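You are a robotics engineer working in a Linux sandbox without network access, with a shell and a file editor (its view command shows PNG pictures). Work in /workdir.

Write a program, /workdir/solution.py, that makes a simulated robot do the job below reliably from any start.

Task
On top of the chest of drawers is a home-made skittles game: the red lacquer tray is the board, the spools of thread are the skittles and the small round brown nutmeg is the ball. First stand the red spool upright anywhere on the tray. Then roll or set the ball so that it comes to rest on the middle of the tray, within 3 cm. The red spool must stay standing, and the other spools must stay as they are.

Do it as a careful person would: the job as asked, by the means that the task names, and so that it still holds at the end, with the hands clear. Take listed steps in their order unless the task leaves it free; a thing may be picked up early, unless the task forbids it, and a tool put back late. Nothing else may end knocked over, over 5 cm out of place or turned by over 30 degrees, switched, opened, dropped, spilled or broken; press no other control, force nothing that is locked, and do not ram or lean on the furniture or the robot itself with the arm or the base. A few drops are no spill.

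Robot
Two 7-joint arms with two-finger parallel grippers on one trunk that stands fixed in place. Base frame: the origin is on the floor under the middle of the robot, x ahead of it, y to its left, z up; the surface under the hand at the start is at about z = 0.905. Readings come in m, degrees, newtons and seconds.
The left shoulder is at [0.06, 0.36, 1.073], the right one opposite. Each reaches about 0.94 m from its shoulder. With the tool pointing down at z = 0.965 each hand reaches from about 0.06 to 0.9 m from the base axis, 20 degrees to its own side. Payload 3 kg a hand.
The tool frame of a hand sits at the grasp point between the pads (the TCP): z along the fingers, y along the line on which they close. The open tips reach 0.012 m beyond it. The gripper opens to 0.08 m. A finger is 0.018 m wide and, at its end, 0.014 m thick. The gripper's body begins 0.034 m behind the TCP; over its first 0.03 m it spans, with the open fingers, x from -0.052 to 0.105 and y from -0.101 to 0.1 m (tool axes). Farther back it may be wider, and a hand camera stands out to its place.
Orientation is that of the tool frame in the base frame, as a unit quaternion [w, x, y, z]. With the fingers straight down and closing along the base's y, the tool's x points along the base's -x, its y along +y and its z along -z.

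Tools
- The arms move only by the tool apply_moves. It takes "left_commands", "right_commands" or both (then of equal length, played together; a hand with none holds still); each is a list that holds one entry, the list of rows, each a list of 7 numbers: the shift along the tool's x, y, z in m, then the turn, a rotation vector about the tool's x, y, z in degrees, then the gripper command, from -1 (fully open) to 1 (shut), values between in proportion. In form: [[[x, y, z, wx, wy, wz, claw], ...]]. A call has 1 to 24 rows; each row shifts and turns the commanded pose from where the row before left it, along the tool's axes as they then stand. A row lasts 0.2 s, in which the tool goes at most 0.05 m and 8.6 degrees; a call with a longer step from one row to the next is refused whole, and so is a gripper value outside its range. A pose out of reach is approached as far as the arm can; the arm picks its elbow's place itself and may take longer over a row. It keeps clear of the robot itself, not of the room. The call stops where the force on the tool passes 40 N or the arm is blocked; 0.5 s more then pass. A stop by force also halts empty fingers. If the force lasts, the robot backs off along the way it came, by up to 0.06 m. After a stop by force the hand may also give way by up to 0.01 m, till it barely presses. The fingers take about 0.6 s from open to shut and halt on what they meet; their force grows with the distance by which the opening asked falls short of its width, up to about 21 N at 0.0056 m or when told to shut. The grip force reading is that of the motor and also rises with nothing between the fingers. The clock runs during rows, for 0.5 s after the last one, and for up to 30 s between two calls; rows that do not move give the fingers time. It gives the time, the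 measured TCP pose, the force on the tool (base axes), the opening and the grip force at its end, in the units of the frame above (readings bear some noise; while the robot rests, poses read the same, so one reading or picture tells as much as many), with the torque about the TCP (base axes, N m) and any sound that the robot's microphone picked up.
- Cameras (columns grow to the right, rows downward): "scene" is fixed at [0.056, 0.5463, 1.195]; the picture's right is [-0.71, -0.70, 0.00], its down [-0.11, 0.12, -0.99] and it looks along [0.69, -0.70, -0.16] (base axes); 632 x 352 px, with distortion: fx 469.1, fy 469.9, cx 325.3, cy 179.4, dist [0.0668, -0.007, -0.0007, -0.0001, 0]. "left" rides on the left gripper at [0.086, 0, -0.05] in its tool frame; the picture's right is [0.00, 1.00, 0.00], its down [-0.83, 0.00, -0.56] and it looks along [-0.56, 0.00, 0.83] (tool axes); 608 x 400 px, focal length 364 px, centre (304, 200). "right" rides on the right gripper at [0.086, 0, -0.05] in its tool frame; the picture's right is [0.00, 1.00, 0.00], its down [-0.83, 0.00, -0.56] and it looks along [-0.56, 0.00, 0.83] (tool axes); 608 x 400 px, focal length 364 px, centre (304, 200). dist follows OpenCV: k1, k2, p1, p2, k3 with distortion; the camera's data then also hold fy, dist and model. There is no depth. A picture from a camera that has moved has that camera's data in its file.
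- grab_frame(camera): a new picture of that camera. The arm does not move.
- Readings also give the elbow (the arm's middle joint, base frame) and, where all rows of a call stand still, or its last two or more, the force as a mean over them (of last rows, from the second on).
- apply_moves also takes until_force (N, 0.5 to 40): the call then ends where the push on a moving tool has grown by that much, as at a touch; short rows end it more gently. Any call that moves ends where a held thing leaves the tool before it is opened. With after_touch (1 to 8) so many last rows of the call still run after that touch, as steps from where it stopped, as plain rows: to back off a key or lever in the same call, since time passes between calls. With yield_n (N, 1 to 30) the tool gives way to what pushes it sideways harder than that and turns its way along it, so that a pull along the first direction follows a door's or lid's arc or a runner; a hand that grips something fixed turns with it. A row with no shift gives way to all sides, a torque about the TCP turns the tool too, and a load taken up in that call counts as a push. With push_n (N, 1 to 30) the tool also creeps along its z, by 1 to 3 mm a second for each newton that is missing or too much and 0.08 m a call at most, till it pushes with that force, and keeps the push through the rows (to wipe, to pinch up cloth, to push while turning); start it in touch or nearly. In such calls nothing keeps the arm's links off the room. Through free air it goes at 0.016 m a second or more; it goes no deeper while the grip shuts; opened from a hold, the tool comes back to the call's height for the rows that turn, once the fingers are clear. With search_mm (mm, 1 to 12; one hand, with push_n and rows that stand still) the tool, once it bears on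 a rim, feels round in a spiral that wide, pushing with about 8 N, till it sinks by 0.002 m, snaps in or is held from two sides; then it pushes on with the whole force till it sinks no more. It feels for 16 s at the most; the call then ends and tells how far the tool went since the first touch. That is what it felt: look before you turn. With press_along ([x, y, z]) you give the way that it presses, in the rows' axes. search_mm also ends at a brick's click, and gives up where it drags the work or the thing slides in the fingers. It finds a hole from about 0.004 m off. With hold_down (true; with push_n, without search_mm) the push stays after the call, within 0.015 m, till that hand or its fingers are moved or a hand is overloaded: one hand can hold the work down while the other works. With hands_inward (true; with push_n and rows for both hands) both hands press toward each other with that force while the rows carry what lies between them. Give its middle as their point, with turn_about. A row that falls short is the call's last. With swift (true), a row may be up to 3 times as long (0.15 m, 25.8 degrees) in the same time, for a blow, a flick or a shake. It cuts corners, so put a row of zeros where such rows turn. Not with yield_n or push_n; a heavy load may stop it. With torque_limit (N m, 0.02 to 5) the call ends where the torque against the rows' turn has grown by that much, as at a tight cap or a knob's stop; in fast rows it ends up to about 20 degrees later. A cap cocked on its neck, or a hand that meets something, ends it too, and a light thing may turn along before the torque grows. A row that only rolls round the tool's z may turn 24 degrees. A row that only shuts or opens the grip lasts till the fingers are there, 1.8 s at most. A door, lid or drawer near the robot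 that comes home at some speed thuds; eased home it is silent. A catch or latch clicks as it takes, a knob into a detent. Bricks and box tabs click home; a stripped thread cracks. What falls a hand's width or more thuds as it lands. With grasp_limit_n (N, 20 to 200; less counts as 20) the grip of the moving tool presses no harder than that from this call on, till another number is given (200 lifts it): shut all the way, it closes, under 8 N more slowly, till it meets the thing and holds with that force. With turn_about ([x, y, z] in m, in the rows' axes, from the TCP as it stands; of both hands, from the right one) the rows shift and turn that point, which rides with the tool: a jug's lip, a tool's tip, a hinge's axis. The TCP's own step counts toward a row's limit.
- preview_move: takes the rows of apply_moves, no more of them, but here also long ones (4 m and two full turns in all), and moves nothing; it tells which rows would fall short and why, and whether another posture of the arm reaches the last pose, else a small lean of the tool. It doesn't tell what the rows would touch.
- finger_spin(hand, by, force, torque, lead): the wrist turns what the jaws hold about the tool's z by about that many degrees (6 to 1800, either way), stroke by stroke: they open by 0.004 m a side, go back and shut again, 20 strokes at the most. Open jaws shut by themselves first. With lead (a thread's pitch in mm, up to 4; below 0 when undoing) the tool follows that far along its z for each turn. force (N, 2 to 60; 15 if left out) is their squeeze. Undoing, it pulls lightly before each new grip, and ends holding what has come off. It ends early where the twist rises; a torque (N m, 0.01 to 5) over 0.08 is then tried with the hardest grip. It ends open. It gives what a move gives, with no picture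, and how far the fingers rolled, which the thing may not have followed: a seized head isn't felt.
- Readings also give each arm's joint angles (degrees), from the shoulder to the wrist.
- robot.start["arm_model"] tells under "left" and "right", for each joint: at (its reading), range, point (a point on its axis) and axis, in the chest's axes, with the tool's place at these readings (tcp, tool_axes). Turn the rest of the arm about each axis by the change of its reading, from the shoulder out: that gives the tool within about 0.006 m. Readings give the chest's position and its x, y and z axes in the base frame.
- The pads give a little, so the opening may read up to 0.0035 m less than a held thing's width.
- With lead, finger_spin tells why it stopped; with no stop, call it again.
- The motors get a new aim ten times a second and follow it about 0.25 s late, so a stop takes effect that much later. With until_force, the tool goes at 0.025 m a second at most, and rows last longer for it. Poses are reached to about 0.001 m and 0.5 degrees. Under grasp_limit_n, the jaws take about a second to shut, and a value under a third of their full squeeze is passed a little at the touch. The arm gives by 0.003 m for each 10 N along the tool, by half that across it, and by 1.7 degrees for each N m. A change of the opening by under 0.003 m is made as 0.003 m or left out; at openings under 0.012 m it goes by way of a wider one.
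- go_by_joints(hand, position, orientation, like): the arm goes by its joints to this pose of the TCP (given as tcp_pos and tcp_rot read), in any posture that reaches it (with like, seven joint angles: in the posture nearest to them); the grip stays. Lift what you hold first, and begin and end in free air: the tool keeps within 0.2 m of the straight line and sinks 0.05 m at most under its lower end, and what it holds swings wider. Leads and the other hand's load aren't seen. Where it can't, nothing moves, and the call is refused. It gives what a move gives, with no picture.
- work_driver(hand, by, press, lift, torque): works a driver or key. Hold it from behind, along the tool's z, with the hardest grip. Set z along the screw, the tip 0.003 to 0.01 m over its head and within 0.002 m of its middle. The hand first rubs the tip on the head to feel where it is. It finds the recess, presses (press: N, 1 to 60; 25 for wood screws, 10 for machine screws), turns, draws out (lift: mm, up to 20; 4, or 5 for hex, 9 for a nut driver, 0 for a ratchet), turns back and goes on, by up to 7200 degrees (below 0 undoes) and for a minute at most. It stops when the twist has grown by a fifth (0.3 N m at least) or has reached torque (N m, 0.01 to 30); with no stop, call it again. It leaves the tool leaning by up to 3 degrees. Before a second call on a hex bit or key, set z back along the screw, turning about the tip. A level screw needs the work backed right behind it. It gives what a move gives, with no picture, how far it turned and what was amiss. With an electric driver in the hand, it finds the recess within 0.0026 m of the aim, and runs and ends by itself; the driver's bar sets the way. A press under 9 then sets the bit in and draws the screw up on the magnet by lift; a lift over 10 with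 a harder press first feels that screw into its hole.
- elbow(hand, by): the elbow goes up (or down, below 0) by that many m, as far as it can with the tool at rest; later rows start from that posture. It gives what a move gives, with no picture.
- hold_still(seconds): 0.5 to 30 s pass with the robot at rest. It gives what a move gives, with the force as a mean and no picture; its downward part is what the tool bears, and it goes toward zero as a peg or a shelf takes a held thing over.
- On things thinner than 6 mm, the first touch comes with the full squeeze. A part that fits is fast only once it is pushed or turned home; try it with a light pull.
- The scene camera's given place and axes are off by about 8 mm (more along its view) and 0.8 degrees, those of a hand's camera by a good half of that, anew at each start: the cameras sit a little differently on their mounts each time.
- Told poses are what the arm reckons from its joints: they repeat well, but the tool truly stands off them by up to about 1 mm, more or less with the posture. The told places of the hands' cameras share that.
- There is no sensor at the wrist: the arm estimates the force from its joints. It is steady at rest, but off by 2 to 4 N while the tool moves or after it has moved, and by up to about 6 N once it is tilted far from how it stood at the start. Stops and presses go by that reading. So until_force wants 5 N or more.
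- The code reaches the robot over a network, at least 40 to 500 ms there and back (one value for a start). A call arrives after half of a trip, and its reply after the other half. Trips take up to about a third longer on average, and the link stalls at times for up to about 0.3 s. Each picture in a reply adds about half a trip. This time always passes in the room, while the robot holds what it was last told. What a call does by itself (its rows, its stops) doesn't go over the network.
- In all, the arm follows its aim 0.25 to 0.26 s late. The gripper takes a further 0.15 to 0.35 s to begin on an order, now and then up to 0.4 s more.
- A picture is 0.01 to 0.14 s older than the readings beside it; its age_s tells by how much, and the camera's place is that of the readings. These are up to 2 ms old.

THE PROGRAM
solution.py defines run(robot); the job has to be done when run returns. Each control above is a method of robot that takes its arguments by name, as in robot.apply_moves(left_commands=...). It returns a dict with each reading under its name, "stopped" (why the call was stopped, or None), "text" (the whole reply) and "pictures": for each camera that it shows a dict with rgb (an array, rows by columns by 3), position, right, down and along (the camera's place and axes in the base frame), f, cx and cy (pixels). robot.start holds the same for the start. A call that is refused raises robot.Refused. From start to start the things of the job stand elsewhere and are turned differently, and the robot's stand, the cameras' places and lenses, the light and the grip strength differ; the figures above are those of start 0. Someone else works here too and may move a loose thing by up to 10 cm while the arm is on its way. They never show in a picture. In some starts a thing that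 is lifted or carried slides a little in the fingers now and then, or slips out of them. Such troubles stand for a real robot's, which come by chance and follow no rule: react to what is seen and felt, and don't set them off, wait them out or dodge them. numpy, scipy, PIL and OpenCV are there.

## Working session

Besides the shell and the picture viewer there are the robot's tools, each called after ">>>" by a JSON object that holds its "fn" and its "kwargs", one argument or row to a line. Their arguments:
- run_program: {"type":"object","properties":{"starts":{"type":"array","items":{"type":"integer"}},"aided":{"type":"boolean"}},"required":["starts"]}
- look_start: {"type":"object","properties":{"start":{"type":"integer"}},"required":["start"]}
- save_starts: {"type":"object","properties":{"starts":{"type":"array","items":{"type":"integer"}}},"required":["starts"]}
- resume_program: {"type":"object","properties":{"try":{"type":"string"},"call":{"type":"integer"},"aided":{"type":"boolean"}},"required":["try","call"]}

Start 0 reads:
t: 0.0
left_tcp_pos: [0.6274, 0.2559, 1.1641]
left_tcp_rot: [0.0, 0.0, 1.0, 0.0]
left_wrist_force: [0.0, 0.0, 0.0]
left_wrist_torque: [0.0, 0.0, 0.0]
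left_opening: 0.0801
left_gripper_force: 0.1
left_joint angles: [7.3, 2.5, 3.2, 101.6, -0.2, 75.9, 10.5]
left_elbow: [0.155, 0.3431, 1.3851]
right_tcp_pos: [0.6247, -0.2363, 1.2183]
right_tcp_rot: [0.0, 0.0, 1.0, 0.0]
right_wrist_force: [0.0, 0.0, 0.0]
right_wrist_torque: [0.0, 0.0, 0.0]
right_opening: 0.0801
right_gripper_force: 0.2
right_joint angles: [6.8, 3.1, 5.8, 93.0, -0.3, 83.9, 12.6]
right_elbow: [0.157, -0.3402, 1.3842]
chest position: [-0.0, -0.0001, 1.0727]
chest axes: [[1.0, 0.0, 0.0], [0.0, 1.0, 0.0], [0.0, 0.0, 1.0]]
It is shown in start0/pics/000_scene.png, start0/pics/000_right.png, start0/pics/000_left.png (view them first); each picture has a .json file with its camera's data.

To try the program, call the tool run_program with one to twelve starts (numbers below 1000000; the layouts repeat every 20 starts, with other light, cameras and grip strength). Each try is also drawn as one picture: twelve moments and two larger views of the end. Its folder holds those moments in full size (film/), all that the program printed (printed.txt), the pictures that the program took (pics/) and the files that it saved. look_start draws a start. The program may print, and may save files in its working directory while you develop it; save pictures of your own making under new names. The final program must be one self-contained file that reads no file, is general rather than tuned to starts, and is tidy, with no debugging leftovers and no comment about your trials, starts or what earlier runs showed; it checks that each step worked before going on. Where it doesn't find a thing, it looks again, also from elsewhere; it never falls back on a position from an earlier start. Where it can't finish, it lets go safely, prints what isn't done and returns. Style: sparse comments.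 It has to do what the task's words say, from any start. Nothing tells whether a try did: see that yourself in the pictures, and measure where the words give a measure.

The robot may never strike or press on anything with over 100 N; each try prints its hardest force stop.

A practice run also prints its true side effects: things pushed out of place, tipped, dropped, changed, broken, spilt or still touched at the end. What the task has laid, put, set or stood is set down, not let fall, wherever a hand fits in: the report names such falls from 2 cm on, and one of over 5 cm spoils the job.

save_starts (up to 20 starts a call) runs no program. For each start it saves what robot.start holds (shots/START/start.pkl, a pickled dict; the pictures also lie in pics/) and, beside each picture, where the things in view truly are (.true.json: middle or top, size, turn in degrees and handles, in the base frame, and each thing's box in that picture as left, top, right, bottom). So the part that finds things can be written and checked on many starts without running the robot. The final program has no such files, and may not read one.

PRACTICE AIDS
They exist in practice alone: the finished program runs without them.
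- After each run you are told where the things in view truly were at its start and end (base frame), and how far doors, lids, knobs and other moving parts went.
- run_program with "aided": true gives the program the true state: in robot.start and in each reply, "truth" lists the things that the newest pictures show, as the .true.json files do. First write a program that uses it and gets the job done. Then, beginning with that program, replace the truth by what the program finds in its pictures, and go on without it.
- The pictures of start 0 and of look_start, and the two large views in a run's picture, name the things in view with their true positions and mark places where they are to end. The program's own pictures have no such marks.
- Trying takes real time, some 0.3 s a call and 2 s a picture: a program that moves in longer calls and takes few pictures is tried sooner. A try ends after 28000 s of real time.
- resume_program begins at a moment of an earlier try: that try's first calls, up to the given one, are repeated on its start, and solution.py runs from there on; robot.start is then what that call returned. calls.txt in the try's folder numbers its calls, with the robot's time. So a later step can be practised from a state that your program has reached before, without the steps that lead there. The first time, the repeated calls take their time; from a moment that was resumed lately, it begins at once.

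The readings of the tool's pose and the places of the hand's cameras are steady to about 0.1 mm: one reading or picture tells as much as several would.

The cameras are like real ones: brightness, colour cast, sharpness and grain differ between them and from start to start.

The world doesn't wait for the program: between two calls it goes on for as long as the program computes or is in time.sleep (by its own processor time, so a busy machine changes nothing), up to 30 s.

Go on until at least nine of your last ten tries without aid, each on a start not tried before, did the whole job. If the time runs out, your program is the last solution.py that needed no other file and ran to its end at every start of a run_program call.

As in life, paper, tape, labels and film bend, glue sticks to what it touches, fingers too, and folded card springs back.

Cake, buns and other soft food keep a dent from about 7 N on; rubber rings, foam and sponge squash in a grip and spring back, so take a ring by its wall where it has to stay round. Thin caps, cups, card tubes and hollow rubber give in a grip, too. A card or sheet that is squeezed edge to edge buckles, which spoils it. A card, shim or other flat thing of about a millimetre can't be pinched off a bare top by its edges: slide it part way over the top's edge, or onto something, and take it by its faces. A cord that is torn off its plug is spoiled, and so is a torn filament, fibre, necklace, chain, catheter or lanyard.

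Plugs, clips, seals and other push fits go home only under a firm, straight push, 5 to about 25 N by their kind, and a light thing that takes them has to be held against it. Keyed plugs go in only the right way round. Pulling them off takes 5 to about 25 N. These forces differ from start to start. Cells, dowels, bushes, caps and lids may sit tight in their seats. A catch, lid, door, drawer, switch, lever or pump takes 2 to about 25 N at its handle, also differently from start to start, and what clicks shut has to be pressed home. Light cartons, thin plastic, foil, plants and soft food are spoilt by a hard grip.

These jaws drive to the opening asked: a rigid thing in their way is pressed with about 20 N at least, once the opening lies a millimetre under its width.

```bash
cd /workdir; ls -laR . | head -50; cat start0/pics/*.json; python3 -c "import cv2, scipy, numpy; print(cv2.__version__, scipy.__version__, numpy.__version__)"; nproc
```

```text
.:
total 16
drwxr-xr-x  4 agent agent 4096 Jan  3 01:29 .
drwxr-xr-x 22 root  root  4096 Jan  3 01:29 ..
drwxr-xr-x  2 agent agent 4096 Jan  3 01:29 pics
drwxr-xr-x  3 agent agent 4096 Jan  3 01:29 start0

./pics:
total 8
drwxr-xr-x 2 agent agent 4096 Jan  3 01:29 .
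drwxr-xr-x 4 agent agent 4096 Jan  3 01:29 ..

./start0:
total 12
drwxr-xr-x 3 agent agent 4096 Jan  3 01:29 .
drwxr-xr-x 4 agent agent 4096 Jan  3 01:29 ..
drwxr-xr-x 2 agent agent 4096 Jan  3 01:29 pics

./start0/pics:
total 816
drwxr-xr-x 2 agent agent   4096 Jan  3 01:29 .
drwxr-xr-x 3 agent agent   4096 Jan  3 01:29 ..
-rw-r--r-- 1 agent agent    191 Jan  1  1970 000_left.json
-rw-r--r-- 1 agent agent 282460 Jan  1  1970 000_left.png
-rw-r--r-- 1 agent agent    193 Jan  1  1970 000_right.json
-rw-r--r-- 1 agent agent 233341 Jan  1  1970 000_right.png
-rw-r--r-- 1 agent agent    276 Jan  1  1970 000_scene.json
-rw-r--r-- 1 agent agent 298435 Jan  1  1970 000_scene.png
{"position": [0.5406, 0.2554, 1.215], "right": [-0.0002, 1.0, -0.0001], "down": [0.8271, 0.0001, 0.562], "along": [0.562, -0.0, -0.8271], "f": 364.2, "cx": 304.0, "cy": 200.0, "age_s": 0.048}{"position": [0.5378, -0.2356, 1.2695], "right": [0.0009, 1.0, -0.0], "down": [0.8271, -0.0007, 0.562], "along": [0.562, -0.0005, -0.8271], "f": 364.2, "cx": 304.0, "cy": 200.0, "age_s": 0.014}{"position": [0.056, 0.5463, 1.195], "right": [-0.7103, -0.7039, 0.0], "down": [-0.1141, 0.1151, -0.9868], "along": [0.6946, -0.7009, -0.1621], "f": 469.1, "cx": 325.3, "cy": 179.4, "fy": 469.9, "dist": [0.0668, -0.007, -0.0007, -0.0001, 0], "model": "radial", "age_s": 0.029}4.12.0 1.16.1 2.3.5
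2
```

View /workdir/start0/pics/000_scene.png

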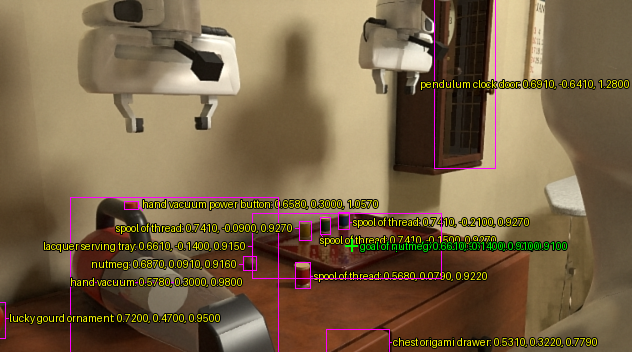

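View /workdir/start0/pics/000_left.png

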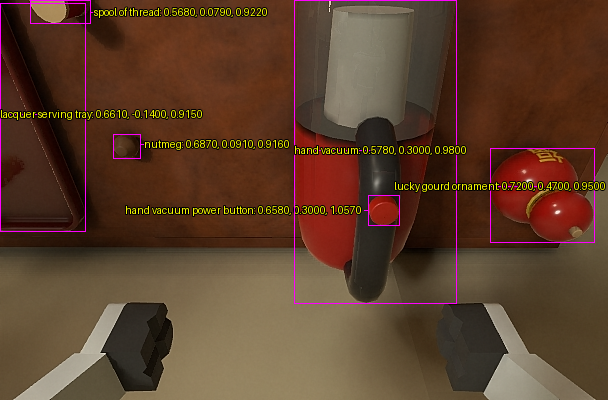

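View /workdir/start0/pics/000_right.png

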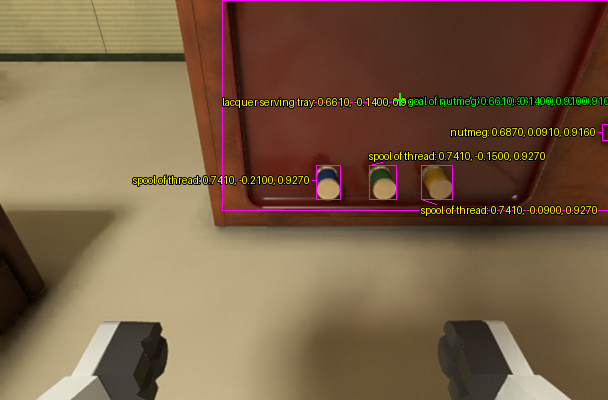

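>>> {"fn": "save_starts", "kwargs": {
  "starts": [0,1,2,3,4,5,6,7,8,9,10,11,12,13,14,15,16,17,18,19]
}}

```text
shots/0: start.pkl, pics/000_scene.true.json, pics/000_right.true.json, pics/000_left.true.json
shots/1: start.pkl, pics/000_scene.true.json, pics/000_right.true.json, pics/000_left.true.json
shots/2: start.pkl, pics/000_scene.true.json, pics/000_right.true.json, pics/000_left.true.json
shots/3: start.pkl, pics/000_scene.true.json, pics/000_right.true.json, pics/000_left.true.json
shots/4: start.pkl, pics/000_scene.true.json, pics/000_right.true.json, pics/000_left.true.json
shots/5: start.pkl, pics/000_scene.true.json, pics/000_right.true.json, pics/000_left.true.json
shots/6: start.pkl, pics/000_scene.true.json, pics/000_right.true.json, pics/000_left.true.json
shots/7: start.pkl, pics/000_scene.true.json, pics/000_right.true.json, pics/000_left.true.json
shots/8: start.pkl, pics/000_scene.true.json, pics/000_right.true.json, pics/000_left.true.json
shots/9: start.pkl, pics/000_scene.true.json, pics/000_right.true.json, pics/000_left.true.json
shots/10: start.pkl, pics/000_scene.true.json, pics/000_right.true.json, pics/000_left.true.json
shots/11: start.pkl, pics/000_scene.true.json, pics/000_right.true.json, pics/000_left.true.json
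shots/12: start.pkl, pics/000_scene.true.json, pics/000_right.true.json, pics/000_left.true.json
shots/13: start.pkl, pics/000_scene.true.json, pics/000_right.true.json, pics/000_left.true.json
shots/14: start.pkl, pics/000_scene.true.json, pics/000_right.true.json, pics/000_left.true.json
shots/15: start.pkl, pics/000_scene.true.json, pics/000_right.true.json, pics/000_left.true.json
shots/16: start.pkl, pics/000_scene.true.json, pics/000_right.true.json, pics/000_left.true.json
shots/17: start.pkl, pics/000_scene.true.json, pics/000_right.true.json, pics/000_left.true.json
shots/18: start.pkl, pics/000_scene.true.json, pics/000_right.true.json, pics/000_left.true.json
shots/19: start.pkl, pics/000_scene.true.json, pics/000_right.true.json, pics/000_left.true.json
```

```bash
cd /workdir; ls shots/0 shots/0/pics; cat shots/0/pics/*.true.json; python3 -c "
import pickle
s=pickle.load(open('shots/0/start.pkl','rb'))
for k,v in s.items():
    if k=='pictures':
        for c,p in v.items(): print(c,{a:(b if a!='rgb' else b.shape) for a,b in p.items()})
    else: print(k,':',v)
"
```

```text
shots/0:
pics
start.pkl

shots/0/pics:
000_left.json
000_left.png
000_left.true.json
000_right.json
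000_right.png
000_right.true.json
000_scene.json
000_scene.png
000_scene.true.json
{"time_s": 0.0, "things": [{"name": "spool of thread", "centre": [0.568, 0.079, 0.922], "size": [0.024, 0.024, 0.034], "yaw": -120.0, "tilt": 0, "foot_top_z": [0.905, 0.939], "box": [30, 0, 90, 23]}, {"name": "tray", "top": [0.661, -0.14, 0.91], "size": [0.32, 0.23], "yaw": 90.0}, {"name": "nutmeg", "centre": [0.687, 0.091, 0.916], "size": [0.021, 0.021, 0.022], "yaw": 73.0, "tilt": 0, "foot_top_z": [0.905, 0.927], "box": [113, 134, 140, 158]}, {"name": "hand vacuum power button", "centre": [0.658, 0.3, 1.057], "handles": [[0.658, 0.3, 1.059]], "moves": "slides", "axis": [0.02, 0.0, -1.0], "now": -0.0, "shut_open": [0.0, 0.002], "box": [368, 195, 399, 225]}, {"name": "hand vacuum", "centre": [0.578, 0.3, 0.98], "size": [0.381, 0.104, 0.154], "yaw": 0.0, "tilt": 1, "foot_top_z": [0.899, 1.062], "handles": [[0.701, 0.3, 1.044]], "box": [294, 0, 456, 303]}, {"name": "spool of thread", "centre": [0.741, -0.21, 0.927], "size": [0.024, 0.024, 0.034], "yaw": 0.0, "tilt": 0, "foot_top_z": [0.91, 0.944]}, {"name": "lucky gourd ornament", "centre": [0.72, 0.47, 0.95], "size": [0.072, 0.072, 0.091], "yaw": -90.0, "tilt": 0, "foot_top_z": [0.905, 0.996], "box": [490, 148, 594, 242]}, {"name": "spool of thread", "centre": [0.741, -0.15, 0.927], "size": [0.024, 0.024, 0.034], "yaw": 0.0, "tilt": 0, "foot_top_z": [0.91, 0.944]}, {"name": "lacquer serving tray", "centre": [0.661, -0.14, 0.915], "size": [0.33, 0.24, 0.02], "yaw": 90.0, "tilt": 0, "foot_top_z": [0.905, 0.925], "box": [0, 3, 85, 231]}, {"name": "spool of thread", "centre": [0.741, -0.09, 0.927], "size": [0.024, 0.024, 0.034], "yaw": 0.0, "tilt": 0, "foot_top_z": [0.91, 0.944]}, {"name": "chest origami drawer", "centre": [0.531, 0.322, 0.779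], "handles": [[0.359, 0.325, 0.805]], "moves": "slides", "axis": [-1.0, 0.0, 0.0], "now": 0.0, "shut_open": [0.0, 0.302]}, {"name": "pendulum clock door", "centre": [0.691, -0.641, 1.28], "handles": [[0.667, -0.755, 1.22]], "moves": "turns", "axis": [0.0, 0.0, -1.0], "pivot": [0.687, -0.517, 1.02], "now": 0.0, "shut_open": [0.0, 100.0]}]}{"time_s": 0.0, "things": [{"name": "spool of thread", "centre": [0.568, 0.079, 0.922], "size": [0.024, 0.024, 0.034], "yaw": -120.0, "tilt": 0, "foot_top_z": [0.905, 0.939]}, {"name": "tray", "top": [0.661, -0.14, 0.91], "size": [0.32, 0.23], "yaw": 90.0}, {"name": "nutmeg", "centre": [0.687, 0.091, 0.916], "size": [0.021, 0.021, 0.022], "yaw": 73.0, "tilt": 0, "foot_top_z": [0.905, 0.927], "box": [602, 124, 608, 140]}, {"name": "hand vacuum power button", "centre": [0.658, 0.3, 1.057], "handles": [[0.658, 0.3, 1.059]], "moves": "slides", "axis": [0.02, 0.0, -1.0], "now": -0.0, "shut_open": [0.0, 0.002]}, {"name": "hand vacuum", "centre": [0.578, 0.3, 0.98], "size": [0.381, 0.104, 0.154], "yaw": 0.0, "tilt": 1, "foot_top_z": [0.899, 1.062], "handles": [[0.701, 0.3, 1.044]]}, {"name": "spool of thread", "centre": [0.741, -0.21, 0.927], "size": [0.024, 0.024, 0.034], "yaw": 0.0, "tilt": 0, "foot_top_z": [0.91, 0.944], "box": [316, 165, 340, 199]}, {"name": "lucky gourd ornament", "centre": [0.72, 0.47, 0.95], "size": [0.072, 0.072, 0.091], "yaw": -90.0, "tilt": 0, "foot_top_z": [0.905, 0.996]}, {"name": "spool of thread", "centre": [0.741, -0.15, 0.927], "size": [0.024, 0.024, 0.034], "yaw": 0.0, "tilt": 0, "foot_top_z": [0.91, 0.944], "box": [369, 165, 396, 199]}, {"name": "lacquer serving tray", "centre": [0.661, -0.14, 0.915], "size": [0.33, 0.24, 0.02], "yaw": 90.0, "tilt": 0, "foot_top_z": [0.905, 0.925], "box": [222, 0, 608, 210]},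 {"name": "spool of thread", "centre": [0.741, -0.09, 0.927], "size": [0.024, 0.024, 0.034], "yaw": 0.0, "tilt": 0, "foot_top_z": [0.91, 0.944], "box": [421, 165, 452, 199]}, {"name": "chest origami drawer", "centre": [0.531, 0.322, 0.779], "handles": [[0.359, 0.325, 0.805]], "moves": "slides", "axis": [-1.0, 0.0, 0.0], "now": 0.0, "shut_open": [0.0, 0.302]}, {"name": "pendulum clock door", "centre": [0.691, -0.641, 1.28], "handles": [[0.667, -0.755, 1.22]], "moves": "turns", "axis": [0.0, 0.0, -1.0], "pivot": [0.687, -0.517, 1.02], "now": 0.0, "shut_open": [0.0, 100.0]}]}{"time_s": 0.0, "things": [{"name": "spool of thread", "centre": [0.568, 0.079, 0.922], "size": [0.024, 0.024, 0.034], "yaw": -120.0, "tilt": 0, "foot_top_z": [0.905, 0.939], "box": [295, 262, 310, 288]}, {"name": "tray", "top": [0.661, -0.14, 0.91], "size": [0.32, 0.23], "yaw": 90.0}, {"name": "nutmeg", "centre": [0.687, 0.091, 0.916], "size": [0.021, 0.021, 0.022], "yaw": 73.0, "tilt": 0, "foot_top_z": [0.905, 0.927], "box": [243, 256, 256, 270]}, {"name": "hand vacuum power button", "centre": [0.658, 0.3, 1.057], "handles": [[0.658, 0.3, 1.059]], "moves": "slides", "axis": [0.02, 0.0, -1.0], "now": -0.0, "shut_open": [0.0, 0.002], "box": [124, 201, 138, 209]}, {"name": "hand vacuum", "centre": [0.578, 0.3, 0.98], "size": [0.381, 0.104, 0.154], "yaw": 0.0, "tilt": 1, "foot_top_z": [0.899, 1.062], "handles": [[0.701, 0.3, 1.044]], "box": [70, 197, 278, 362]}, {"name": "spool of thread", "centre": [0.741, -0.21, 0.927], "size": [0.024, 0.024, 0.034], "yaw": 0.0, "tilt": 0, "foot_top_z": [0.91, 0.944], "box": [338, 212, 349, 229]}, {"name": "lucky gourd ornament", "centre": [0.72, 0.47, 0.95], "size": [0.072, 0.072, 0.091], "yaw": -90.0, "tilt": 0, "foot_top_z": [0.905, 0.996], "box": [-6, 302, 5, 338]},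 {"name": "spool of thread", "centre": [0.741, -0.15, 0.927], "size": [0.024, 0.024, 0.034], "yaw": 0.0, "tilt": 0, "foot_top_z": [0.91, 0.944], "box": [320, 217, 330, 234]}, {"name": "lacquer serving tray", "centre": [0.661, -0.14, 0.915], "size": [0.33, 0.24, 0.02], "yaw": 90.0, "tilt": 0, "foot_top_z": [0.905, 0.925], "box": [252, 213, 441, 278]}, {"name": "spool of thread", "centre": [0.741, -0.09, 0.927], "size": [0.024, 0.024, 0.034], "yaw": 0.0, "tilt": 0, "foot_top_z": [0.91, 0.944], "box": [299, 221, 311, 240]}, {"name": "chest origami drawer", "centre": [0.531, 0.322, 0.779], "handles": [[0.359, 0.325, 0.805]], "moves": "slides", "axis": [-1.0, 0.0, 0.0], "now": 0.0, "shut_open": [0.0, 0.302], "box": [326, 329, 389, 359]}, {"name": "pendulum clock door", "centre": [0.691, -0.641, 1.28], "handles": [[0.667, -0.755, 1.22]], "moves": "turns", "axis": [0.0, 0.0, -1.0], "pivot": [0.687, -0.517, 1.02], "now": 0.0, "shut_open": [0.0, 100.0], "box": [434, -2, 495, 168]}]}stopped : None
text : t: 0.0
left_tcp_pos: [0.6274, 0.2559, 1.1641]
left_tcp_rot: [0.0, 0.0, 1.0, 0.0]
left_wrist_force: [0.0, 0.0, 0.0]
left_wrist_torque: [0.0, 0.0, 0.0]
left_opening: 0.0801
left_gripper_force: 0.1
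left_joint angles: [7.3, 2.5, 3.2, 101.6, -0.2, 75.9, 10.5]
left_elbow: [0.155, 0.3431, 1.3851]
right_tcp_pos: [0.6247, -0.2363, 1.2183]
right_tcp_rot: [0.0, 0.0, 1.0, 0.0]
right_wrist_force: [0.0, 0.0, 0.0]
right_wrist_torque: [0.0, 0.0, 0.0]
right_opening: 0.0801
right_gripper_force: 0.2
right_joint angles: [6.8, 3.1, 5.8, 93.0, -0.3, 83.9, 12.6]
right_elbow: [0.157, -0.3402, 1.3842]
chest position: [-0.0, -0.0001, 1.0727]
chest axes: [[1.0, 0.0, 0.0], [0.0, 1.0, 0.0], [0.0, 0.0, 1.0]]
t : 0.0
left_tcp_pos : [0.6274, 0.2559, 1.1641]
left_tcp_rot : [0.0, 0.0, 1.0, 0.0]
left_wrist_force : [0.0, 0.0, 0.0]
left_wrist_torque : [0.0, 0.0, 0.0]
left_opening : 0.0801
left_gripper_force : 0.1
left_joint angles : [7.3, 2.5, 3.2, 101.6, -0.2, 75.9, 10.5]
left_elbow : [0.155, 0.3431, 1.3851]
right_tcp_pos : [0.6247, -0.2363, 1.2183]
right_tcp_rot : [0.0, 0.0, 1.0, 0.0]
right_wrist_force : [0.0, 0.0, 0.0]
right_wrist_torque : [0.0, 0.0, 0.0]
right_opening : 0.0801
right_gripper_force : 0.2
right_joint angles : [6.8, 3.1, 5.8, 93.0, -0.3, 83.9, 12.6]
right_elbow : [0.157, -0.3402, 1.3842]
chest position : [-0.0, -0.0001, 1.0727]
chest axes : [[1.0, 0.0, 0.0], [0.0, 1.0, 0.0], [0.0, 0.0, 1.0]]
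scene {'position': array([0.056 , 0.5463, 1.195 ]), 'right': array([-0.7103, -0.7039,  0.    ]), 'down': array([-0.1141,  0.1151, -0.9868]), 'along': array([ 0.6946, -0.7009, -0.1621]), 'f': 469.1, 'cx': 325.3, 'cy': 179.4, 'fy': 469.9, 'dist': array([ 0.0668, -0.007 , -0.0007, -0.0001,  0.    ]), 'model': 'radial', 'age_s': 0.029, 'rgb': (352, 632, 3)}
right {'position': array([ 0.5378, -0.2356,  1.2695]), 'right': array([ 9.e-04,  1.e+00, -0.e+00]), 'down': array([ 8.271e-01, -7.000e-04,  5.620e-01]), 'along': array([ 5.620e-01, -5.000e-04, -8.271e-01]), 'f': 364.2, 'cx': 304.0, 'cy': 200.0, 'age_s': 0.014, 'rgb': (400, 608, 3)}
left {'position': array([0.5406, 0.2554, 1.215 ]), 'right': array([-2.e-04,  1.e+00, -1.e-04]), 'down': array([8.271e-01, 1.000e-04, 5.620e-01]), 'along': array([ 0.562 , -0.    , -0.8271]), 'f': 364.2, 'cx': 304.0, 'cy': 200.0, 'age_s': 0.048, 'rgb': (400, 608, 3)}
arm_model : {'left': {'at': [7.25, 2.53, 3.21, 101.63, -0.16, 75.87, 10.54], 'range': [[-164.0, 164.0], [-99.0, 99.0], [-164.0, 164.0], [6.0, 174.0], [-164.0, 164.0], [-33.0, 179.0], [-209.0, 119.0]], 'point': [[0.06, 0.36, 0.0], [0.06, 0.36, 0.0], [0.0738, 0.3582, 0.3157], [0.1549, 0.3433, 0.3121], [0.5409, 0.272, 0.2982], [0.5409, 0.272, 0.2982], [0.6274, 0.256, 0.1911]], 'axis': [[0.0, 0.0, -1.0], [0.1262, 0.992, 0.0], [-0.0438, 0.0056, -0.999], [0.1815, 0.9834, -0.0025], [-0.9534, 0.1766, 0.2445], [0.1822, 0.9833, 0.0003], [0.0003, -0.0003, 1.0]], 'slides': [False, False, False, False, False, False, False], 'tcp': [0.6273, 0.256, 0.0911], 'tool_axes': [[-1.0, -0.0008, 0.0003], [-0.0008, 1.0, 0.0003], [-0.0003, 0.0003, -1.0]]}, 'right': {'at': [6.78, 3.12, 5.78, 93.02, -0.31, 83.88, 12.58], 'range': [[-164.0, 164.0], [-99.0, 99.0], [-164.0, 164.0], [6.0, 174.0], [-164.0, 164.0],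 [-33.0, 179.0], [-209.0, 119.0]], 'point': [[0.06, -0.36, 0.0], [0.06, -0.36, 0.0], [0.0771, -0.358, 0.3155], [0.1575, -0.34, 0.3111], [0.5388, -0.2554, 0.3522], [0.5388, -0.2554, 0.3522], [0.6247, -0.2362, 0.2452]], 'axis': [[0.0, 0.0, 1.0], [-0.118, 0.993, 0.0], [0.054, 0.0064, 0.9985], [-0.2173, 0.9761, 0.0055], [0.9704, 0.2167, -0.1065], [-0.2179, 0.976, 0.0], [0.0, 0.0, -1.0]], 'slides': [False, False, False, False, False, False, False], 'tcp': [0.6247, -0.2362, 0.1452], 'tool_axes': [[-1.0, -0.0001, 0.0], [-0.0001, 1.0, 0.0], [0.0, 0.0, -1.0]]}}
```

```bash
cd /workdir; cat > tab.py <<'E'
import json,pickle,glob,sys
for i in range(20):
    s=pickle.load(open(f'shots/{i}/start.pkl','rb'))
    t=json.load(open(f'shots/{i}/pics/000_scene.true.json'))['things']
    print('==',i,'L',s['left_tcp_pos'],s['left_tcp_rot'],'R',s['right_tcp_pos'],'scene',s['pictures']['scene']['position'], s['chest position'])
    for o in sorted(t,key=lambda o:o['name']):
        if 'moves' in o and 'vacuum' not in o['name'] and i>0: continue
        print('   ',o['name'],o.get('centre',o.get('top')),o.get('size'),o.get('yaw'),o.get('tilt'),o.get('foot_top_z'))
E
python3 tab.py
```

```text
== 0 L [0.6274, 0.2559, 1.1641] [0.0, 0.0, 1.0, 0.0] R [0.6247, -0.2363, 1.2183] scene [0.056  0.5463 1.195 ] [-0.0, -0.0001, 1.0727]
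    chest origami drawer [0.531, 0.322, 0.779] None None None None
    hand vacuum [0.578, 0.3, 0.98] [0.381, 0.104, 0.154] 0.0 1 [0.899, 1.062]
    hand vacuum power button [0.658, 0.3, 1.057] None None None None
    lacquer serving tray [0.661, -0.14, 0.915] [0.33, 0.24, 0.02] 90.0 0 [0.905, 0.925]
    lucky gourd ornament [0.72, 0.47, 0.95] [0.072, 0.072, 0.091] -90.0 0 [0.905, 0.996]
    nutmeg [0.687, 0.091, 0.916] [0.021, 0.021, 0.022] 73.0 0 [0.905, 0.927]
    pendulum clock door [0.691, -0.641, 1.28] None None None None
    spool of thread [0.568, 0.079, 0.922] [0.024, 0.024, 0.034] -120.0 0 [0.905, 0.939]
    spool of thread [0.741, -0.21, 0.927] [0.024, 0.024, 0.034] 0.0 0 [0.91, 0.944]
    spool of thread [0.741, -0.15, 0.927] [0.024, 0.024, 0.034] 0.0 0 [0.91, 0.944]
    spool of thread [0.741, -0.09, 0.927] [0.024, 0.024, 0.034] 0.0 0 [0.91, 0.944]
    tray [0.661, -0.14, 0.91] [0.32, 0.23] 90.0 None None
== 1 L [0.5382, 0.1873, 1.1307] [0.0, 0.0, 1.0, 0.0] R [0.4821, -0.2685, 1.2189] scene [ 0.4048 -0.8201  1.3668] [-0.0, 0.0, 1.073]
    hand vacuum [0.578, 0.25, 0.98] [0.381, 0.104, 0.154] 0.0 1 [0.899, 1.062]
    hand vacuum power button [0.658, 0.25, 1.057] None None None None
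    lacquer serving tray [0.58, -0.241, 0.915] [0.33, 0.24, 0.02] 90.0 0 [0.905, 0.925]
    lucky gourd ornament [0.72, 0.42, 0.95] [0.072, 0.072, 0.091] -90.0 0 [0.905, 0.996]
    nutmeg [0.609, 0.077, 0.916] [0.021, 0.021, 0.022] -125.0 0 [0.905, 0.927]
    spool of thread [0.565, 0.03, 0.922] [0.024, 0.024, 0.034] -74.0 0 [0.905, 0.939]
    spool of thread [0.66, -0.251, 0.927] [0.024, 0.024, 0.034] 0.0 0 [0.91, 0.944]
    spool of thread [0.66, -0.311, 0.927] [0.024, 0.024, 0.034] 0.0 0 [0.91, 0.944]
    spool of thread [0.66, -0.191, 0.927] [0.024, 0.024, 0.034] 0.0 0 [0.91, 0.944]
    tray [0.58, -0.241, 0.91] [0.32, 0.23] 90.0 None None
== 2 L [0.5066, 0.2835, 1.1533] [0.0, 0.0, 1.0, 0.0] R [0.5971, -0.2903, 1.1371] scene [ 0.1388 -0.6486  1.2326] [-0.0001, 0.0, 1.073]
    hand vacuum [0.578, 0.25, 0.98] [0.381, 0.104, 0.154] 0.0 1 [0.899, 1.062]
    hand vacuum power button [0.658, 0.25, 1.057] None None None None
    lacquer serving tray [0.58, -0.115, 0.915] [0.33, 0.24, 0.02] 90.0 0 [0.905, 0.925]
    lucky gourd ornament [0.72, 0.42, 0.95] [0.072, 0.072, 0.091] -90.0 0 [0.905, 0.996]
    nutmeg [0.563, 0.074, 0.916] [0.021, 0.021, 0.022] 94.0 0 [0.905, 0.927]
    spool of thread [0.608, 0.109, 0.922] [0.024, 0.024, 0.034] -44.0 0 [0.905, 0.939]
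    spool of thread [0.66, -0.185, 0.927] [0.024, 0.024, 0.034] 0.0 0 [0.91, 0.944]
    spool of thread [0.66, -0.125, 0.927] [0.024, 0.024, 0.034] 0.0 0 [0.91, 0.944]
    spool of thread [0.66, -0.065, 0.927] [0.024, 0.024, 0.034] 0.0 0 [0.91, 0.944]
    tray [0.58, -0.115, 0.91] [0.32, 0.23] 90.0 None None
== 3 L [0.6119, 0.2773, 1.1489] [0.0, 0.0, 1.0, 0.0] R [0.6084, -0.2812, 1.2084] scene [ 0.155  -1.069   1.2336] [0.0002, -0.0001, 1.073]
    hand vacuum [0.578, 0.3, 0.98] [0.381, 0.104, 0.154] 0.0 1 [0.899, 1.062]
    hand vacuum power button [0.658, 0.3, 1.057] None None None None
    lacquer serving tray [0.622, -0.14, 0.915] [0.33, 0.24, 0.02] 90.0 0 [0.905, 0.925]
    lucky gourd ornament [0.72, 0.47, 0.95] [0.072, 0.072, 0.091] -90.0 0 [0.905, 0.996]
    nutmeg [0.64, 0.127, 0.916] [0.021, 0.021, 0.022] -167.0 0 [0.905, 0.927]
    spool of thread [0.494, 0.065, 0.922] [0.024, 0.024, 0.034] -162.0 0 [0.905, 0.939]
    spool of thread [0.702, -0.21, 0.927] [0.024, 0.024, 0.034] 0.0 0 [0.91, 0.944]
    spool of thread [0.702, -0.15, 0.927] [0.024, 0.024, 0.034] 0.0 0 [0.91, 0.944]
    spool of thread [0.702, -0.09, 0.927] [0.024, 0.024, 0.034] 0.0 0 [0.91, 0.944]
    tray [0.622, -0.14, 0.91] [0.32, 0.23] 90.0 None None
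== 4 L [0.5391, 0.2648, 1.209] [0.001, -0.001, 1.0, 0.0] R [0.4942, -0.2173, 1.1786] scene [0.0291 0.5837 1.3852] [0.0002, -0.0001, 1.0729]
    hand vacuum [0.528, 0.25, 0.98] [0.381, 0.104, 0.154] 0.0 1 [0.899, 1.062]
    hand vacuum power button [0.608, 0.25, 1.057] None None None None
    lacquer serving tray [0.53, -0.146, 0.915] [0.33, 0.24, 0.02] 90.0 0 [0.905, 0.925]
    lucky gourd ornament [0.67, 0.42, 0.95] [0.072, 0.072, 0.091] -90.0 0 [0.905, 0.996]
    nutmeg [0.428, 0.061, 0.916] [0.021, 0.021, 0.022] 53.0 0 [0.905, 0.927]
    spool of thread [0.487, 0.073, 0.922] [0.024, 0.024, 0.034] -37.0 0 [0.905, 0.939]
    spool of thread [0.61, -0.216, 0.927] [0.024, 0.024, 0.034] 0.0 0 [0.91, 0.944]
    spool of thread [0.61, -0.156, 0.927] [0.024, 0.024, 0.034] 0.0 0 [0.91, 0.944]
    spool of thread [0.61, -0.096, 0.927] [0.024, 0.024, 0.034] 0.0 0 [0.91, 0.944]
    tray [0.53, -0.146, 0.91] [0.32, 0.23] 90.0 None None
== 5 L [0.5894, 0.3249, 1.1336] [0.0, 0.001, 1.0, 0.001] R [0.5023, -0.1606, 1.2238] scene [0.15   0.6394 1.3203] [0.0, 0.0001, 1.0727]
    hand vacuum [0.628, 0.3, 0.98] [0.381, 0.104, 0.154] 0.0 1 [0.899, 1.062]
    hand vacuum power button [0.708, 0.3, 1.057] None None None None
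    lacquer serving tray [0.703, -0.14, 0.915] [0.33, 0.24, 0.02] 90.0 0 [0.905, 0.925]
    lucky gourd ornament [0.77, 0.47, 0.95] [0.072, 0.072, 0.091] -90.0 0 [0.905, 0.996]
    nutmeg [0.662, 0.126, 0.916] [0.021, 0.021, 0.022] 132.0 0 [0.905, 0.927]
    spool of thread [0.565, 0.099, 0.922] [0.024, 0.024, 0.034] -159.0 0 [0.905, 0.939]
    spool of thread [0.783, -0.15, 0.927] [0.024, 0.024, 0.034] 0.0 0 [0.91, 0.944]
    spool of thread [0.783, -0.21, 0.927] [0.024, 0.024, 0.034] 0.0 0 [0.91, 0.944]
    spool of thread [0.783, -0.09, 0.927] [0.024, 0.024, 0.034] 0.0 0 [0.91, 0.944]
    tray [0.703, -0.14, 0.91] [0.32, 0.23] 90.0 None None
== 6 L [0.5355, 0.2303, 1.1227] [0.0, 0.0, 1.0, 0.0] R [0.6116, -0.142, 1.1872] scene [0.2086 0.5832 1.372 ] [-0.0, -0.0, 1.0732]
    hand vacuum [0.578, 0.35, 0.98] [0.381, 0.104, 0.154] 0.0 1 [0.899, 1.062]
    hand vacuum power button [0.658, 0.35, 1.057] None None None None
    lacquer serving tray [0.689, -0.09, 0.915] [0.33, 0.24, 0.02] 90.0 0 [0.905, 0.925]
    lucky gourd ornament [0.72, 0.52, 0.95] [0.072, 0.072, 0.091] -90.0 0 [0.905, 0.996]
    nutmeg [0.699, 0.168, 0.916] [0.021, 0.021, 0.022] -127.0 0 [0.905, 0.927]
    spool of thread [0.545, 0.109, 0.922] [0.024, 0.024, 0.034] 138.0 0 [0.905, 0.939]
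    spool of thread [0.769, -0.16, 0.927] [0.024, 0.024, 0.034] 0.0 0 [0.91, 0.944]
    spool of thread [0.769, -0.1, 0.927] [0.024, 0.024, 0.034] 0.0 0 [0.91, 0.944]
    spool of thread [0.769, -0.04, 0.927] [0.024, 0.024, 0.034] 0.0 0 [0.91, 0.944]
    tray [0.689, -0.09, 0.91] [0.32, 0.23] 90.0 None None
== 7 L [0.5849, 0.2829, 1.1655] [0.0, 0.0, 1.0, -0.001] R [0.5961, -0.1612, 1.1796] scene [ 0.2086 -0.9307  1.5012] [0.0001, 0.0001, 1.0731]
    hand vacuum [0.578, 0.35, 0.98] [0.381, 0.104, 0.154] 0.0 1 [0.899, 1.062]
    hand vacuum power button [0.658, 0.35, 1.057] None None None None
    lacquer serving tray [0.58, -0.055, 0.915] [0.33, 0.24, 0.02] 90.0 0 [0.905, 0.925]
    lucky gourd ornament [0.72, 0.52, 0.95] [0.072, 0.072, 0.091] -90.0 0 [0.905, 0.996]
    nutmeg [0.486, 0.185, 0.916] [0.021, 0.021, 0.022] 144.0 0 [0.905, 0.927]
    spool of thread [0.646, 0.153, 0.922] [0.024, 0.024, 0.034] 36.0 0 [0.905, 0.939]
    spool of thread [0.66, -0.125, 0.927] [0.024, 0.024, 0.034] 0.0 0 [0.91, 0.944]
    spool of thread [0.66, -0.065, 0.927] [0.024, 0.024, 0.034] 0.0 0 [0.91, 0.944]
    spool of thread [0.66, -0.005, 0.927] [0.024, 0.024, 0.034] 0.0 0 [0.91, 0.944]
    tray [0.58, -0.055, 0.91] [0.32, 0.23] 90.0 None None
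== 8 L [0.6356, 0.2807, 1.2001] [0.0, 0.0, 1.0, 0.0] R [0.5228, -0.175, 1.2166] scene [ 0.2822 -0.7416  1.1975] [-0.0001, -0.0001, 1.0728]
    hand vacuum [0.578, 0.3, 0.98] [0.381, 0.104, 0.154] 0.0 1 [0.899, 1.062]
    hand vacuum power button [0.658, 0.3, 1.057] None None None None
    lacquer serving tray [0.58, -0.083, 0.915] [0.33, 0.24, 0.02] 90.0 0 [0.905, 0.925]
    lucky gourd ornament [0.72, 0.47, 0.95] [0.072, 0.072, 0.091] -90.0 0 [0.905, 0.996]
    nutmeg [0.496, 0.136, 0.916] [0.021, 0.021, 0.022] 149.0 0 [0.905, 0.927]
    spool of thread [0.443, 0.131, 0.922] [0.024, 0.024, 0.034] 46.0 0 [0.905, 0.939]
    spool of thread [0.66, -0.153, 0.927] [0.024, 0.024, 0.034] 0.0 0 [0.91, 0.944]
    spool of thread [0.66, -0.093, 0.927] [0.024, 0.024, 0.034] 0.0 0 [0.91, 0.944]
    spool of thread [0.66, -0.033, 0.927] [0.024, 0.024, 0.034] 0.0 0 [0.91, 0.944]
    tray [0.58, -0.083, 0.91] [0.32, 0.23] 90.0 None None
== 9 L [0.5284, 0.2344, 1.1499] [0.0, 0.0, 1.0, 0.0] R [0.4868, -0.186, 1.1706] scene [-0.0221 -0.9275  1.373 ] [0.0002, 0.0, 1.0729]
    hand vacuum [0.578, 0.3, 0.98] [0.381, 0.104, 0.154] 0.0 1 [0.899, 1.062]
    hand vacuum power button [0.658, 0.3, 1.057] None None None None
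    lacquer serving tray [0.58, -0.091, 0.915] [0.33, 0.24, 0.02] 90.0 0 [0.905, 0.925]
    lucky gourd ornament [0.72, 0.47, 0.95] [0.072, 0.072, 0.091] -90.0 0 [0.905, 0.996]
    nutmeg [0.481, 0.146, 0.916] [0.021, 0.021, 0.022] -5.0 0 [0.905, 0.927]
    spool of thread [0.585, 0.154, 0.922] [0.024, 0.024, 0.034] 4.0 0 [0.905, 0.939]
    spool of thread [0.66, -0.161, 0.927] [0.024, 0.024, 0.034] 0.0 0 [0.91, 0.944]
    spool of thread [0.66, -0.101, 0.927] [0.024, 0.024, 0.034] 0.0 0 [0.91, 0.944]
    spool of thread [0.66, -0.041, 0.927] [0.024, 0.024, 0.034] 0.0 0 [0.91, 0.944]
    tray [0.58, -0.091, 0.91] [0.32, 0.23] 90.0 None None
== 10 L [0.556, 0.3574, 1.1449] [-0.001, 0.0, 1.0, 0.0] R [0.5742, -0.2145, 1.163] scene [0.0392 0.6657 1.3818] [-0.0, -0.0001, 1.0729]
    hand vacuum [0.528, 0.35, 0.98] [0.381, 0.104, 0.154] 0.0 1 [0.899, 1.062]
    hand vacuum power button [0.608, 0.35, 1.057] None None None None
    lacquer serving tray [0.591, -0.09, 0.915] [0.33, 0.24, 0.02] 90.0 0 [0.905, 0.925]
    lucky gourd ornament [0.67, 0.52, 0.95] [0.072, 0.072, 0.091] -90.0 0 [0.905, 0.996]
    nutmeg [0.583, 0.182, 0.916] [0.021, 0.021, 0.022] -40.0 0 [0.905, 0.927]
    spool of thread [0.396, 0.058, 0.922] [0.024, 0.024, 0.034] -37.0 0 [0.905, 0.939]
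    spool of thread [0.671, -0.16, 0.927] [0.024, 0.024, 0.034] 0.0 0 [0.91, 0.944]
    spool of thread [0.671, -0.1, 0.927] [0.024, 0.024, 0.034] 0.0 0 [0.91, 0.944]
    spool of thread [0.671, -0.04, 0.927] [0.024, 0.024, 0.034] 0.0 0 [0.91, 0.944]
    tray [0.591, -0.09, 0.91] [0.32, 0.23] 90.0 None None
== 11 L [0.4607, 0.3508, 1.1318] [0.0, 0.0, 1.0, 0.0] R [0.5113, -0.1296, 1.1281] scene [0.1286 0.6975 1.3479] [0.0, 0.0001, 1.0731]
    hand vacuum [0.578, 0.3, 0.98] [0.381, 0.104, 0.154] 0.0 1 [0.899, 1.062]
    hand vacuum power button [0.658, 0.3, 1.057] None None None None
    lacquer serving tray [0.58, -0.039, 0.915] [0.33, 0.24, 0.02] 90.0 0 [0.905, 0.925]
    lucky gourd ornament [0.72, 0.47, 0.95] [0.072, 0.072, 0.091] -90.0 0 [0.905, 0.996]
    nutmeg [0.483, 0.155, 0.916] [0.021, 0.021, 0.022] 116.0 0 [0.905, 0.927]
    spool of thread [0.535, 0.157, 0.922] [0.024, 0.024, 0.034] -138.0 0 [0.905, 0.939]
    spool of thread [0.66, -0.109, 0.927] [0.024, 0.024, 0.034] 0.0 0 [0.91, 0.944]
    spool of thread [0.66, -0.049, 0.927] [0.024, 0.024, 0.034] 0.0 0 [0.91, 0.944]
    spool of thread [0.66, 0.011, 0.927] [0.024, 0.024, 0.034] 0.0 0 [0.91, 0.944]
    tray [0.58, -0.039, 0.91] [0.32, 0.23] 90.0 None None
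== 12 L [0.5979, 0.2472, 1.1617] [0.0, 0.0, 1.0, 0.0] R [0.4961, -0.1618, 1.1786] scene [ 0.0784 -0.5723  1.296 ] [-0.0, 0.0, 1.073]
    hand vacuum [0.528, 0.35, 0.98] [0.381, 0.104, 0.154] 0.0 1 [0.899, 1.062]
    hand vacuum power button [0.608, 0.35, 1.057] None None None None
    lacquer serving tray [0.562, -0.09, 0.915] [0.33, 0.24, 0.02] 90.0 0 [0.905, 0.925]
    lucky gourd ornament [0.67, 0.52, 0.95] [0.072, 0.072, 0.091] -90.0 0 [0.905, 0.996]
    nutmeg [0.558, 0.103, 0.916] [0.021, 0.021, 0.022] -114.0 0 [0.905, 0.927]
    spool of thread [0.637, 0.176, 0.922] [0.024, 0.024, 0.034] -164.0 0 [0.905, 0.939]
    spool of thread [0.642, -0.16, 0.927] [0.024, 0.024, 0.034] 0.0 0 [0.91, 0.944]
    spool of thread [0.642, -0.1, 0.927] [0.024, 0.024, 0.034] 0.0 0 [0.91, 0.944]
    spool of thread [0.642, -0.04, 0.927] [0.024, 0.024, 0.034] 0.0 0 [0.91, 0.944]
    tray [0.562, -0.09, 0.91] [0.32, 0.23] 90.0 None None
== 13 L [0.5317, 0.2348, 1.1639] [0.001, -0.001, 1.0, 0.0] R [0.5103, -0.238, 1.1358] scene [0.1399 0.6094 1.2891] [-0.0002, -0.0, 1.0729]
    hand vacuum [0.578, 0.3, 0.98] [0.381, 0.104, 0.154] 0.0 1 [0.899, 1.062]
    hand vacuum power button [0.658, 0.3, 1.057] None None None None
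    lacquer serving tray [0.661, -0.14, 0.915] [0.33, 0.24, 0.02] 90.0 0 [0.905, 0.925]
    lucky gourd ornament [0.72, 0.47, 0.95] [0.072, 0.072, 0.091] -90.0 0 [0.905, 0.996]
    nutmeg [0.541, 0.155, 0.916] [0.021, 0.021, 0.022] 83.0 0 [0.905, 0.927]
    spool of thread [0.469, 0.09, 0.922] [0.024, 0.024, 0.034] -143.0 0 [0.905, 0.939]
    spool of thread [0.741, -0.21, 0.927] [0.024, 0.024, 0.034] 0.0 0 [0.91, 0.944]
    spool of thread [0.741, -0.15, 0.927] [0.024, 0.024, 0.034] 0.0 0 [0.91, 0.944]
    spool of thread [0.741, -0.09, 0.927] [0.024, 0.024, 0.034] 0.0 0 [0.91, 0.944]
    tray [0.661, -0.14, 0.91] [0.32, 0.23] 90.0 None None
== 14 L [0.4834, 0.3051, 1.1297] [0.0, 0.0, 1.0, 0.0] R [0.6367, -0.2569, 1.1346] scene [ 0.3106 -0.7419  1.2802] [0.0001, 0.0, 1.073]
    hand vacuum [0.578, 0.35, 0.98] [0.381, 0.104, 0.154] 0.0 1 [0.899, 1.062]
    hand vacuum power button [0.658, 0.35, 1.057] None None None None
    lacquer serving tray [0.58, -0.15, 0.915] [0.33, 0.24, 0.02] 90.0 0 [0.905, 0.925]
    lucky gourd ornament [0.72, 0.52, 0.95] [0.072, 0.072, 0.091] -90.0 0 [0.905, 0.996]
    nutmeg [0.613, 0.207, 0.916] [0.021, 0.021, 0.022] 107.0 0 [0.905, 0.927]
    spool of thread [0.528, 0.165, 0.922] [0.024, 0.024, 0.034] -30.0 0 [0.905, 0.939]
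    spool of thread [0.66, -0.22, 0.927] [0.024, 0.024, 0.034] 0.0 0 [0.91, 0.944]
    spool of thread [0.66, -0.16, 0.927] [0.024, 0.024, 0.034] 0.0 0 [0.91, 0.944]
    spool of thread [0.66, -0.1, 0.927] [0.024, 0.024, 0.034] 0.0 0 [0.91, 0.944]
    tray [0.58, -0.15, 0.91] [0.32, 0.23] 90.0 None None
== 15 L [0.5806, 0.3054, 1.1607] [-0.001, -0.001, 1.0, 0.0] R [0.5932, -0.1128, 1.1948] scene [0.1838 0.6829 1.3078] [0.0, 0.0001, 1.073]
    hand vacuum [0.578, 0.3, 0.98] [0.381, 0.104, 0.154] 0.0 1 [0.899, 1.062]
    hand vacuum power button [0.658, 0.3, 1.057] None None None None
    lacquer serving tray [0.58, -0.04, 0.915] [0.33, 0.24, 0.02] 90.0 0 [0.905, 0.925]
    lucky gourd ornament [0.72, 0.47, 0.95] [0.072, 0.072, 0.091] -90.0 0 [0.905, 0.996]
    nutmeg [0.54, 0.154, 0.916] [0.021, 0.021, 0.022] -93.0 0 [0.905, 0.927]
    spool of thread [0.597, 0.159, 0.922] [0.024, 0.024, 0.034] 152.0 0 [0.905, 0.939]
    spool of thread [0.66, -0.11, 0.927] [0.024, 0.024, 0.034] 0.0 0 [0.91, 0.944]
    spool of thread [0.66, -0.05, 0.927] [0.024, 0.024, 0.034] 0.0 0 [0.91, 0.944]
    spool of thread [0.66, 0.01, 0.927] [0.024, 0.024, 0.034] 0.0 0 [0.91, 0.944]
    tray [0.58, -0.04, 0.91] [0.32, 0.23] 90.0 None None
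== 16 L [0.5411, 0.3428, 1.1676] [0.0, 0.0, 1.0, 0.0] R [0.5049, -0.1253, 1.1565] scene [ 0.2357 -0.6554  1.2432] [0.0001, -0.0, 1.073]
    hand vacuum [0.578, 0.35, 0.98] [0.381, 0.104, 0.154] 0.0 1 [0.899, 1.062]
    hand vacuum power button [0.658, 0.35, 1.057] None None None None
    lacquer serving tray [0.678, -0.09, 0.915] [0.33, 0.24, 0.02] 90.0 0 [0.905, 0.925]
    lucky gourd ornament [0.72, 0.52, 0.95] [0.072, 0.072, 0.091] -90.0 0 [0.905, 0.996]
    nutmeg [0.593, 0.204, 0.916] [0.021, 0.021, 0.022] -75.0 0 [0.905, 0.927]
    spool of thread [0.511, 0.201, 0.922] [0.024, 0.024, 0.034] -51.0 0 [0.905, 0.939]
    spool of thread [0.758, -0.1, 0.927] [0.024, 0.024, 0.034] 0.0 0 [0.91, 0.944]
    spool of thread [0.758, -0.16, 0.927] [0.024, 0.024, 0.034] 0.0 0 [0.91, 0.944]
    spool of thread [0.758, -0.04, 0.927] [0.024, 0.024, 0.034] 0.0 0 [0.91, 0.944]
    tray [0.678, -0.09, 0.91] [0.32, 0.23] 90.0 None None
== 17 L [0.5193, 0.1846, 1.1265] [0.0, 0.0, 1.0, 0.0] R [0.5143, -0.1566, 1.2087] scene [ 0.1673 -0.6339  1.3026] [0.0, -0.0001, 1.0731]
    hand vacuum [0.578, 0.3, 0.98] [0.381, 0.104, 0.154] 0.0 1 [0.899, 1.062]
    hand vacuum power button [0.658, 0.3, 1.057] None None None None
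    lacquer serving tray [0.651, -0.14, 0.915] [0.33, 0.24, 0.02] 90.0 0 [0.905, 0.925]
    lucky gourd ornament [0.72, 0.47, 0.95] [0.072, 0.072, 0.091] -90.0 0 [0.905, 0.996]
    nutmeg [0.624, 0.088, 0.916] [0.021, 0.021, 0.022] -8.0 0 [0.905, 0.927]
    spool of thread [0.625, 0.151, 0.922] [0.024, 0.024, 0.034] 176.0 0 [0.905, 0.939]
    spool of thread [0.731, -0.15, 0.927] [0.024, 0.024, 0.034] 0.0 0 [0.91, 0.944]
    spool of thread [0.731, -0.21, 0.927] [0.024, 0.024, 0.034] 0.0 0 [0.91, 0.944]
    spool of thread [0.731, -0.09, 0.927] [0.024, 0.024, 0.034] 0.0 0 [0.91, 0.944]
    tray [0.651, -0.14, 0.91] [0.32, 0.23] 90.0 None None
== 18 L [0.5437, 0.2544, 1.1415] [0.001, -0.001, 1.0, -0.001] R [0.5469, -0.2648, 1.1496] scene [0.2761 0.6925 1.2626] [0.0001, -0.0002, 1.0731]
    hand vacuum [0.578, 0.3, 0.98] [0.381, 0.104, 0.154] 0.0 1 [0.899, 1.062]
    hand vacuum power button [0.658, 0.3, 1.057] None None None None
    lacquer serving tray [0.64, -0.14, 0.915] [0.33, 0.24, 0.02] 90.0 0 [0.905, 0.925]
    lucky gourd ornament [0.72, 0.47, 0.95] [0.072, 0.072, 0.091] -90.0 0 [0.905, 0.996]
    nutmeg [0.444, 0.091, 0.916] [0.021, 0.021, 0.022] 76.0 0 [0.905, 0.927]
    spool of thread [0.533, 0.099, 0.922] [0.024, 0.024, 0.034] -153.0 0 [0.905, 0.939]
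    spool of thread [0.72, -0.21, 0.927] [0.024, 0.024, 0.034] 0.0 0 [0.91, 0.944]
    spool of thread [0.72, -0.15, 0.927] [0.024, 0.024, 0.034] 0.0 0 [0.91, 0.944]
    spool of thread [0.72, -0.09, 0.927] [0.024, 0.024, 0.034] 0.0 0 [0.91, 0.944]
    tray [0.64, -0.14, 0.91] [0.32, 0.23] 90.0 None None
== 19 L [0.4187, 0.3578, 1.1538] [0.001, 0.0, 1.0, 0.001] R [0.581, -0.0652, 1.138] scene [-0.0047  0.6542  1.3461] [0.0, 0.0, 1.0729]
    hand vacuum [0.528, 0.3, 0.98] [0.381, 0.104, 0.154] 0.0 1 [0.899, 1.062]
    hand vacuum power button [0.608, 0.3, 1.057] None None None None
    lacquer serving tray [0.53, -0.025, 0.915] [0.33, 0.24, 0.02] 90.0 0 [0.905, 0.925]
    lucky gourd ornament [0.67, 0.47, 0.95] [0.072, 0.072, 0.091] -90.0 0 [0.905, 0.996]
    nutmeg [0.42, 0.215, 0.916] [0.021, 0.021, 0.022] 0.0 0 [0.905, 0.927]
    spool of thread [0.51, 0.195, 0.922] [0.024, 0.024, 0.034] 0.0 0 [0.905, 0.939]
    spool of thread [0.61, -0.095, 0.927] [0.024, 0.024, 0.034] 0.0 0 [0.91, 0.944]
    spool of thread [0.61, -0.035, 0.927] [0.024, 0.024, 0.034] 0.0 0 [0.91, 0.944]
    spool of thread [0.61, 0.025, 0.927] [0.024, 0.024, 0.034] 0.0 0 [0.91, 0.944]
    tray [0.53, -0.025, 0.91] [0.32, 0.23] 90.0 None None
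```

```bash
cd /workdir; cat > mont.py <<'E'
import pickle,numpy as np,cv2
for g in range(5):
    rows=[]
    for i in range(g*4,g*4+4):
        s=pickle.load(open(f'shots/{i}/start.pkl','rb'))
        ims=[]
        for c in ['scene','right','left']:
            im=s['pictures'][c]['rgb']
            im=cv2.resize(im,(int(im.shape[1]*400/im.shape[0]),400)) if im.shape[0]!=400 else im.copy()
            cv2.putText(im,f'{i} {c} {s["pictures"][c]["rgb"].shape}',(5,15),0,0.5,(255,255,0),1)
            ims.append(im)
        rows.append(np.hstack(ims))
    w=max(r.shape[1] for r in rows)
    rows=[np.pad(r,((0,0),(0,w-r.shape[1]),(0,0))) for r in rows]
    cv2.imwrite(f'pics/m{g}.png',np.vstack(rows)[:,:,::-1])
E
python3 mont.py
```

```text
(no output)
```

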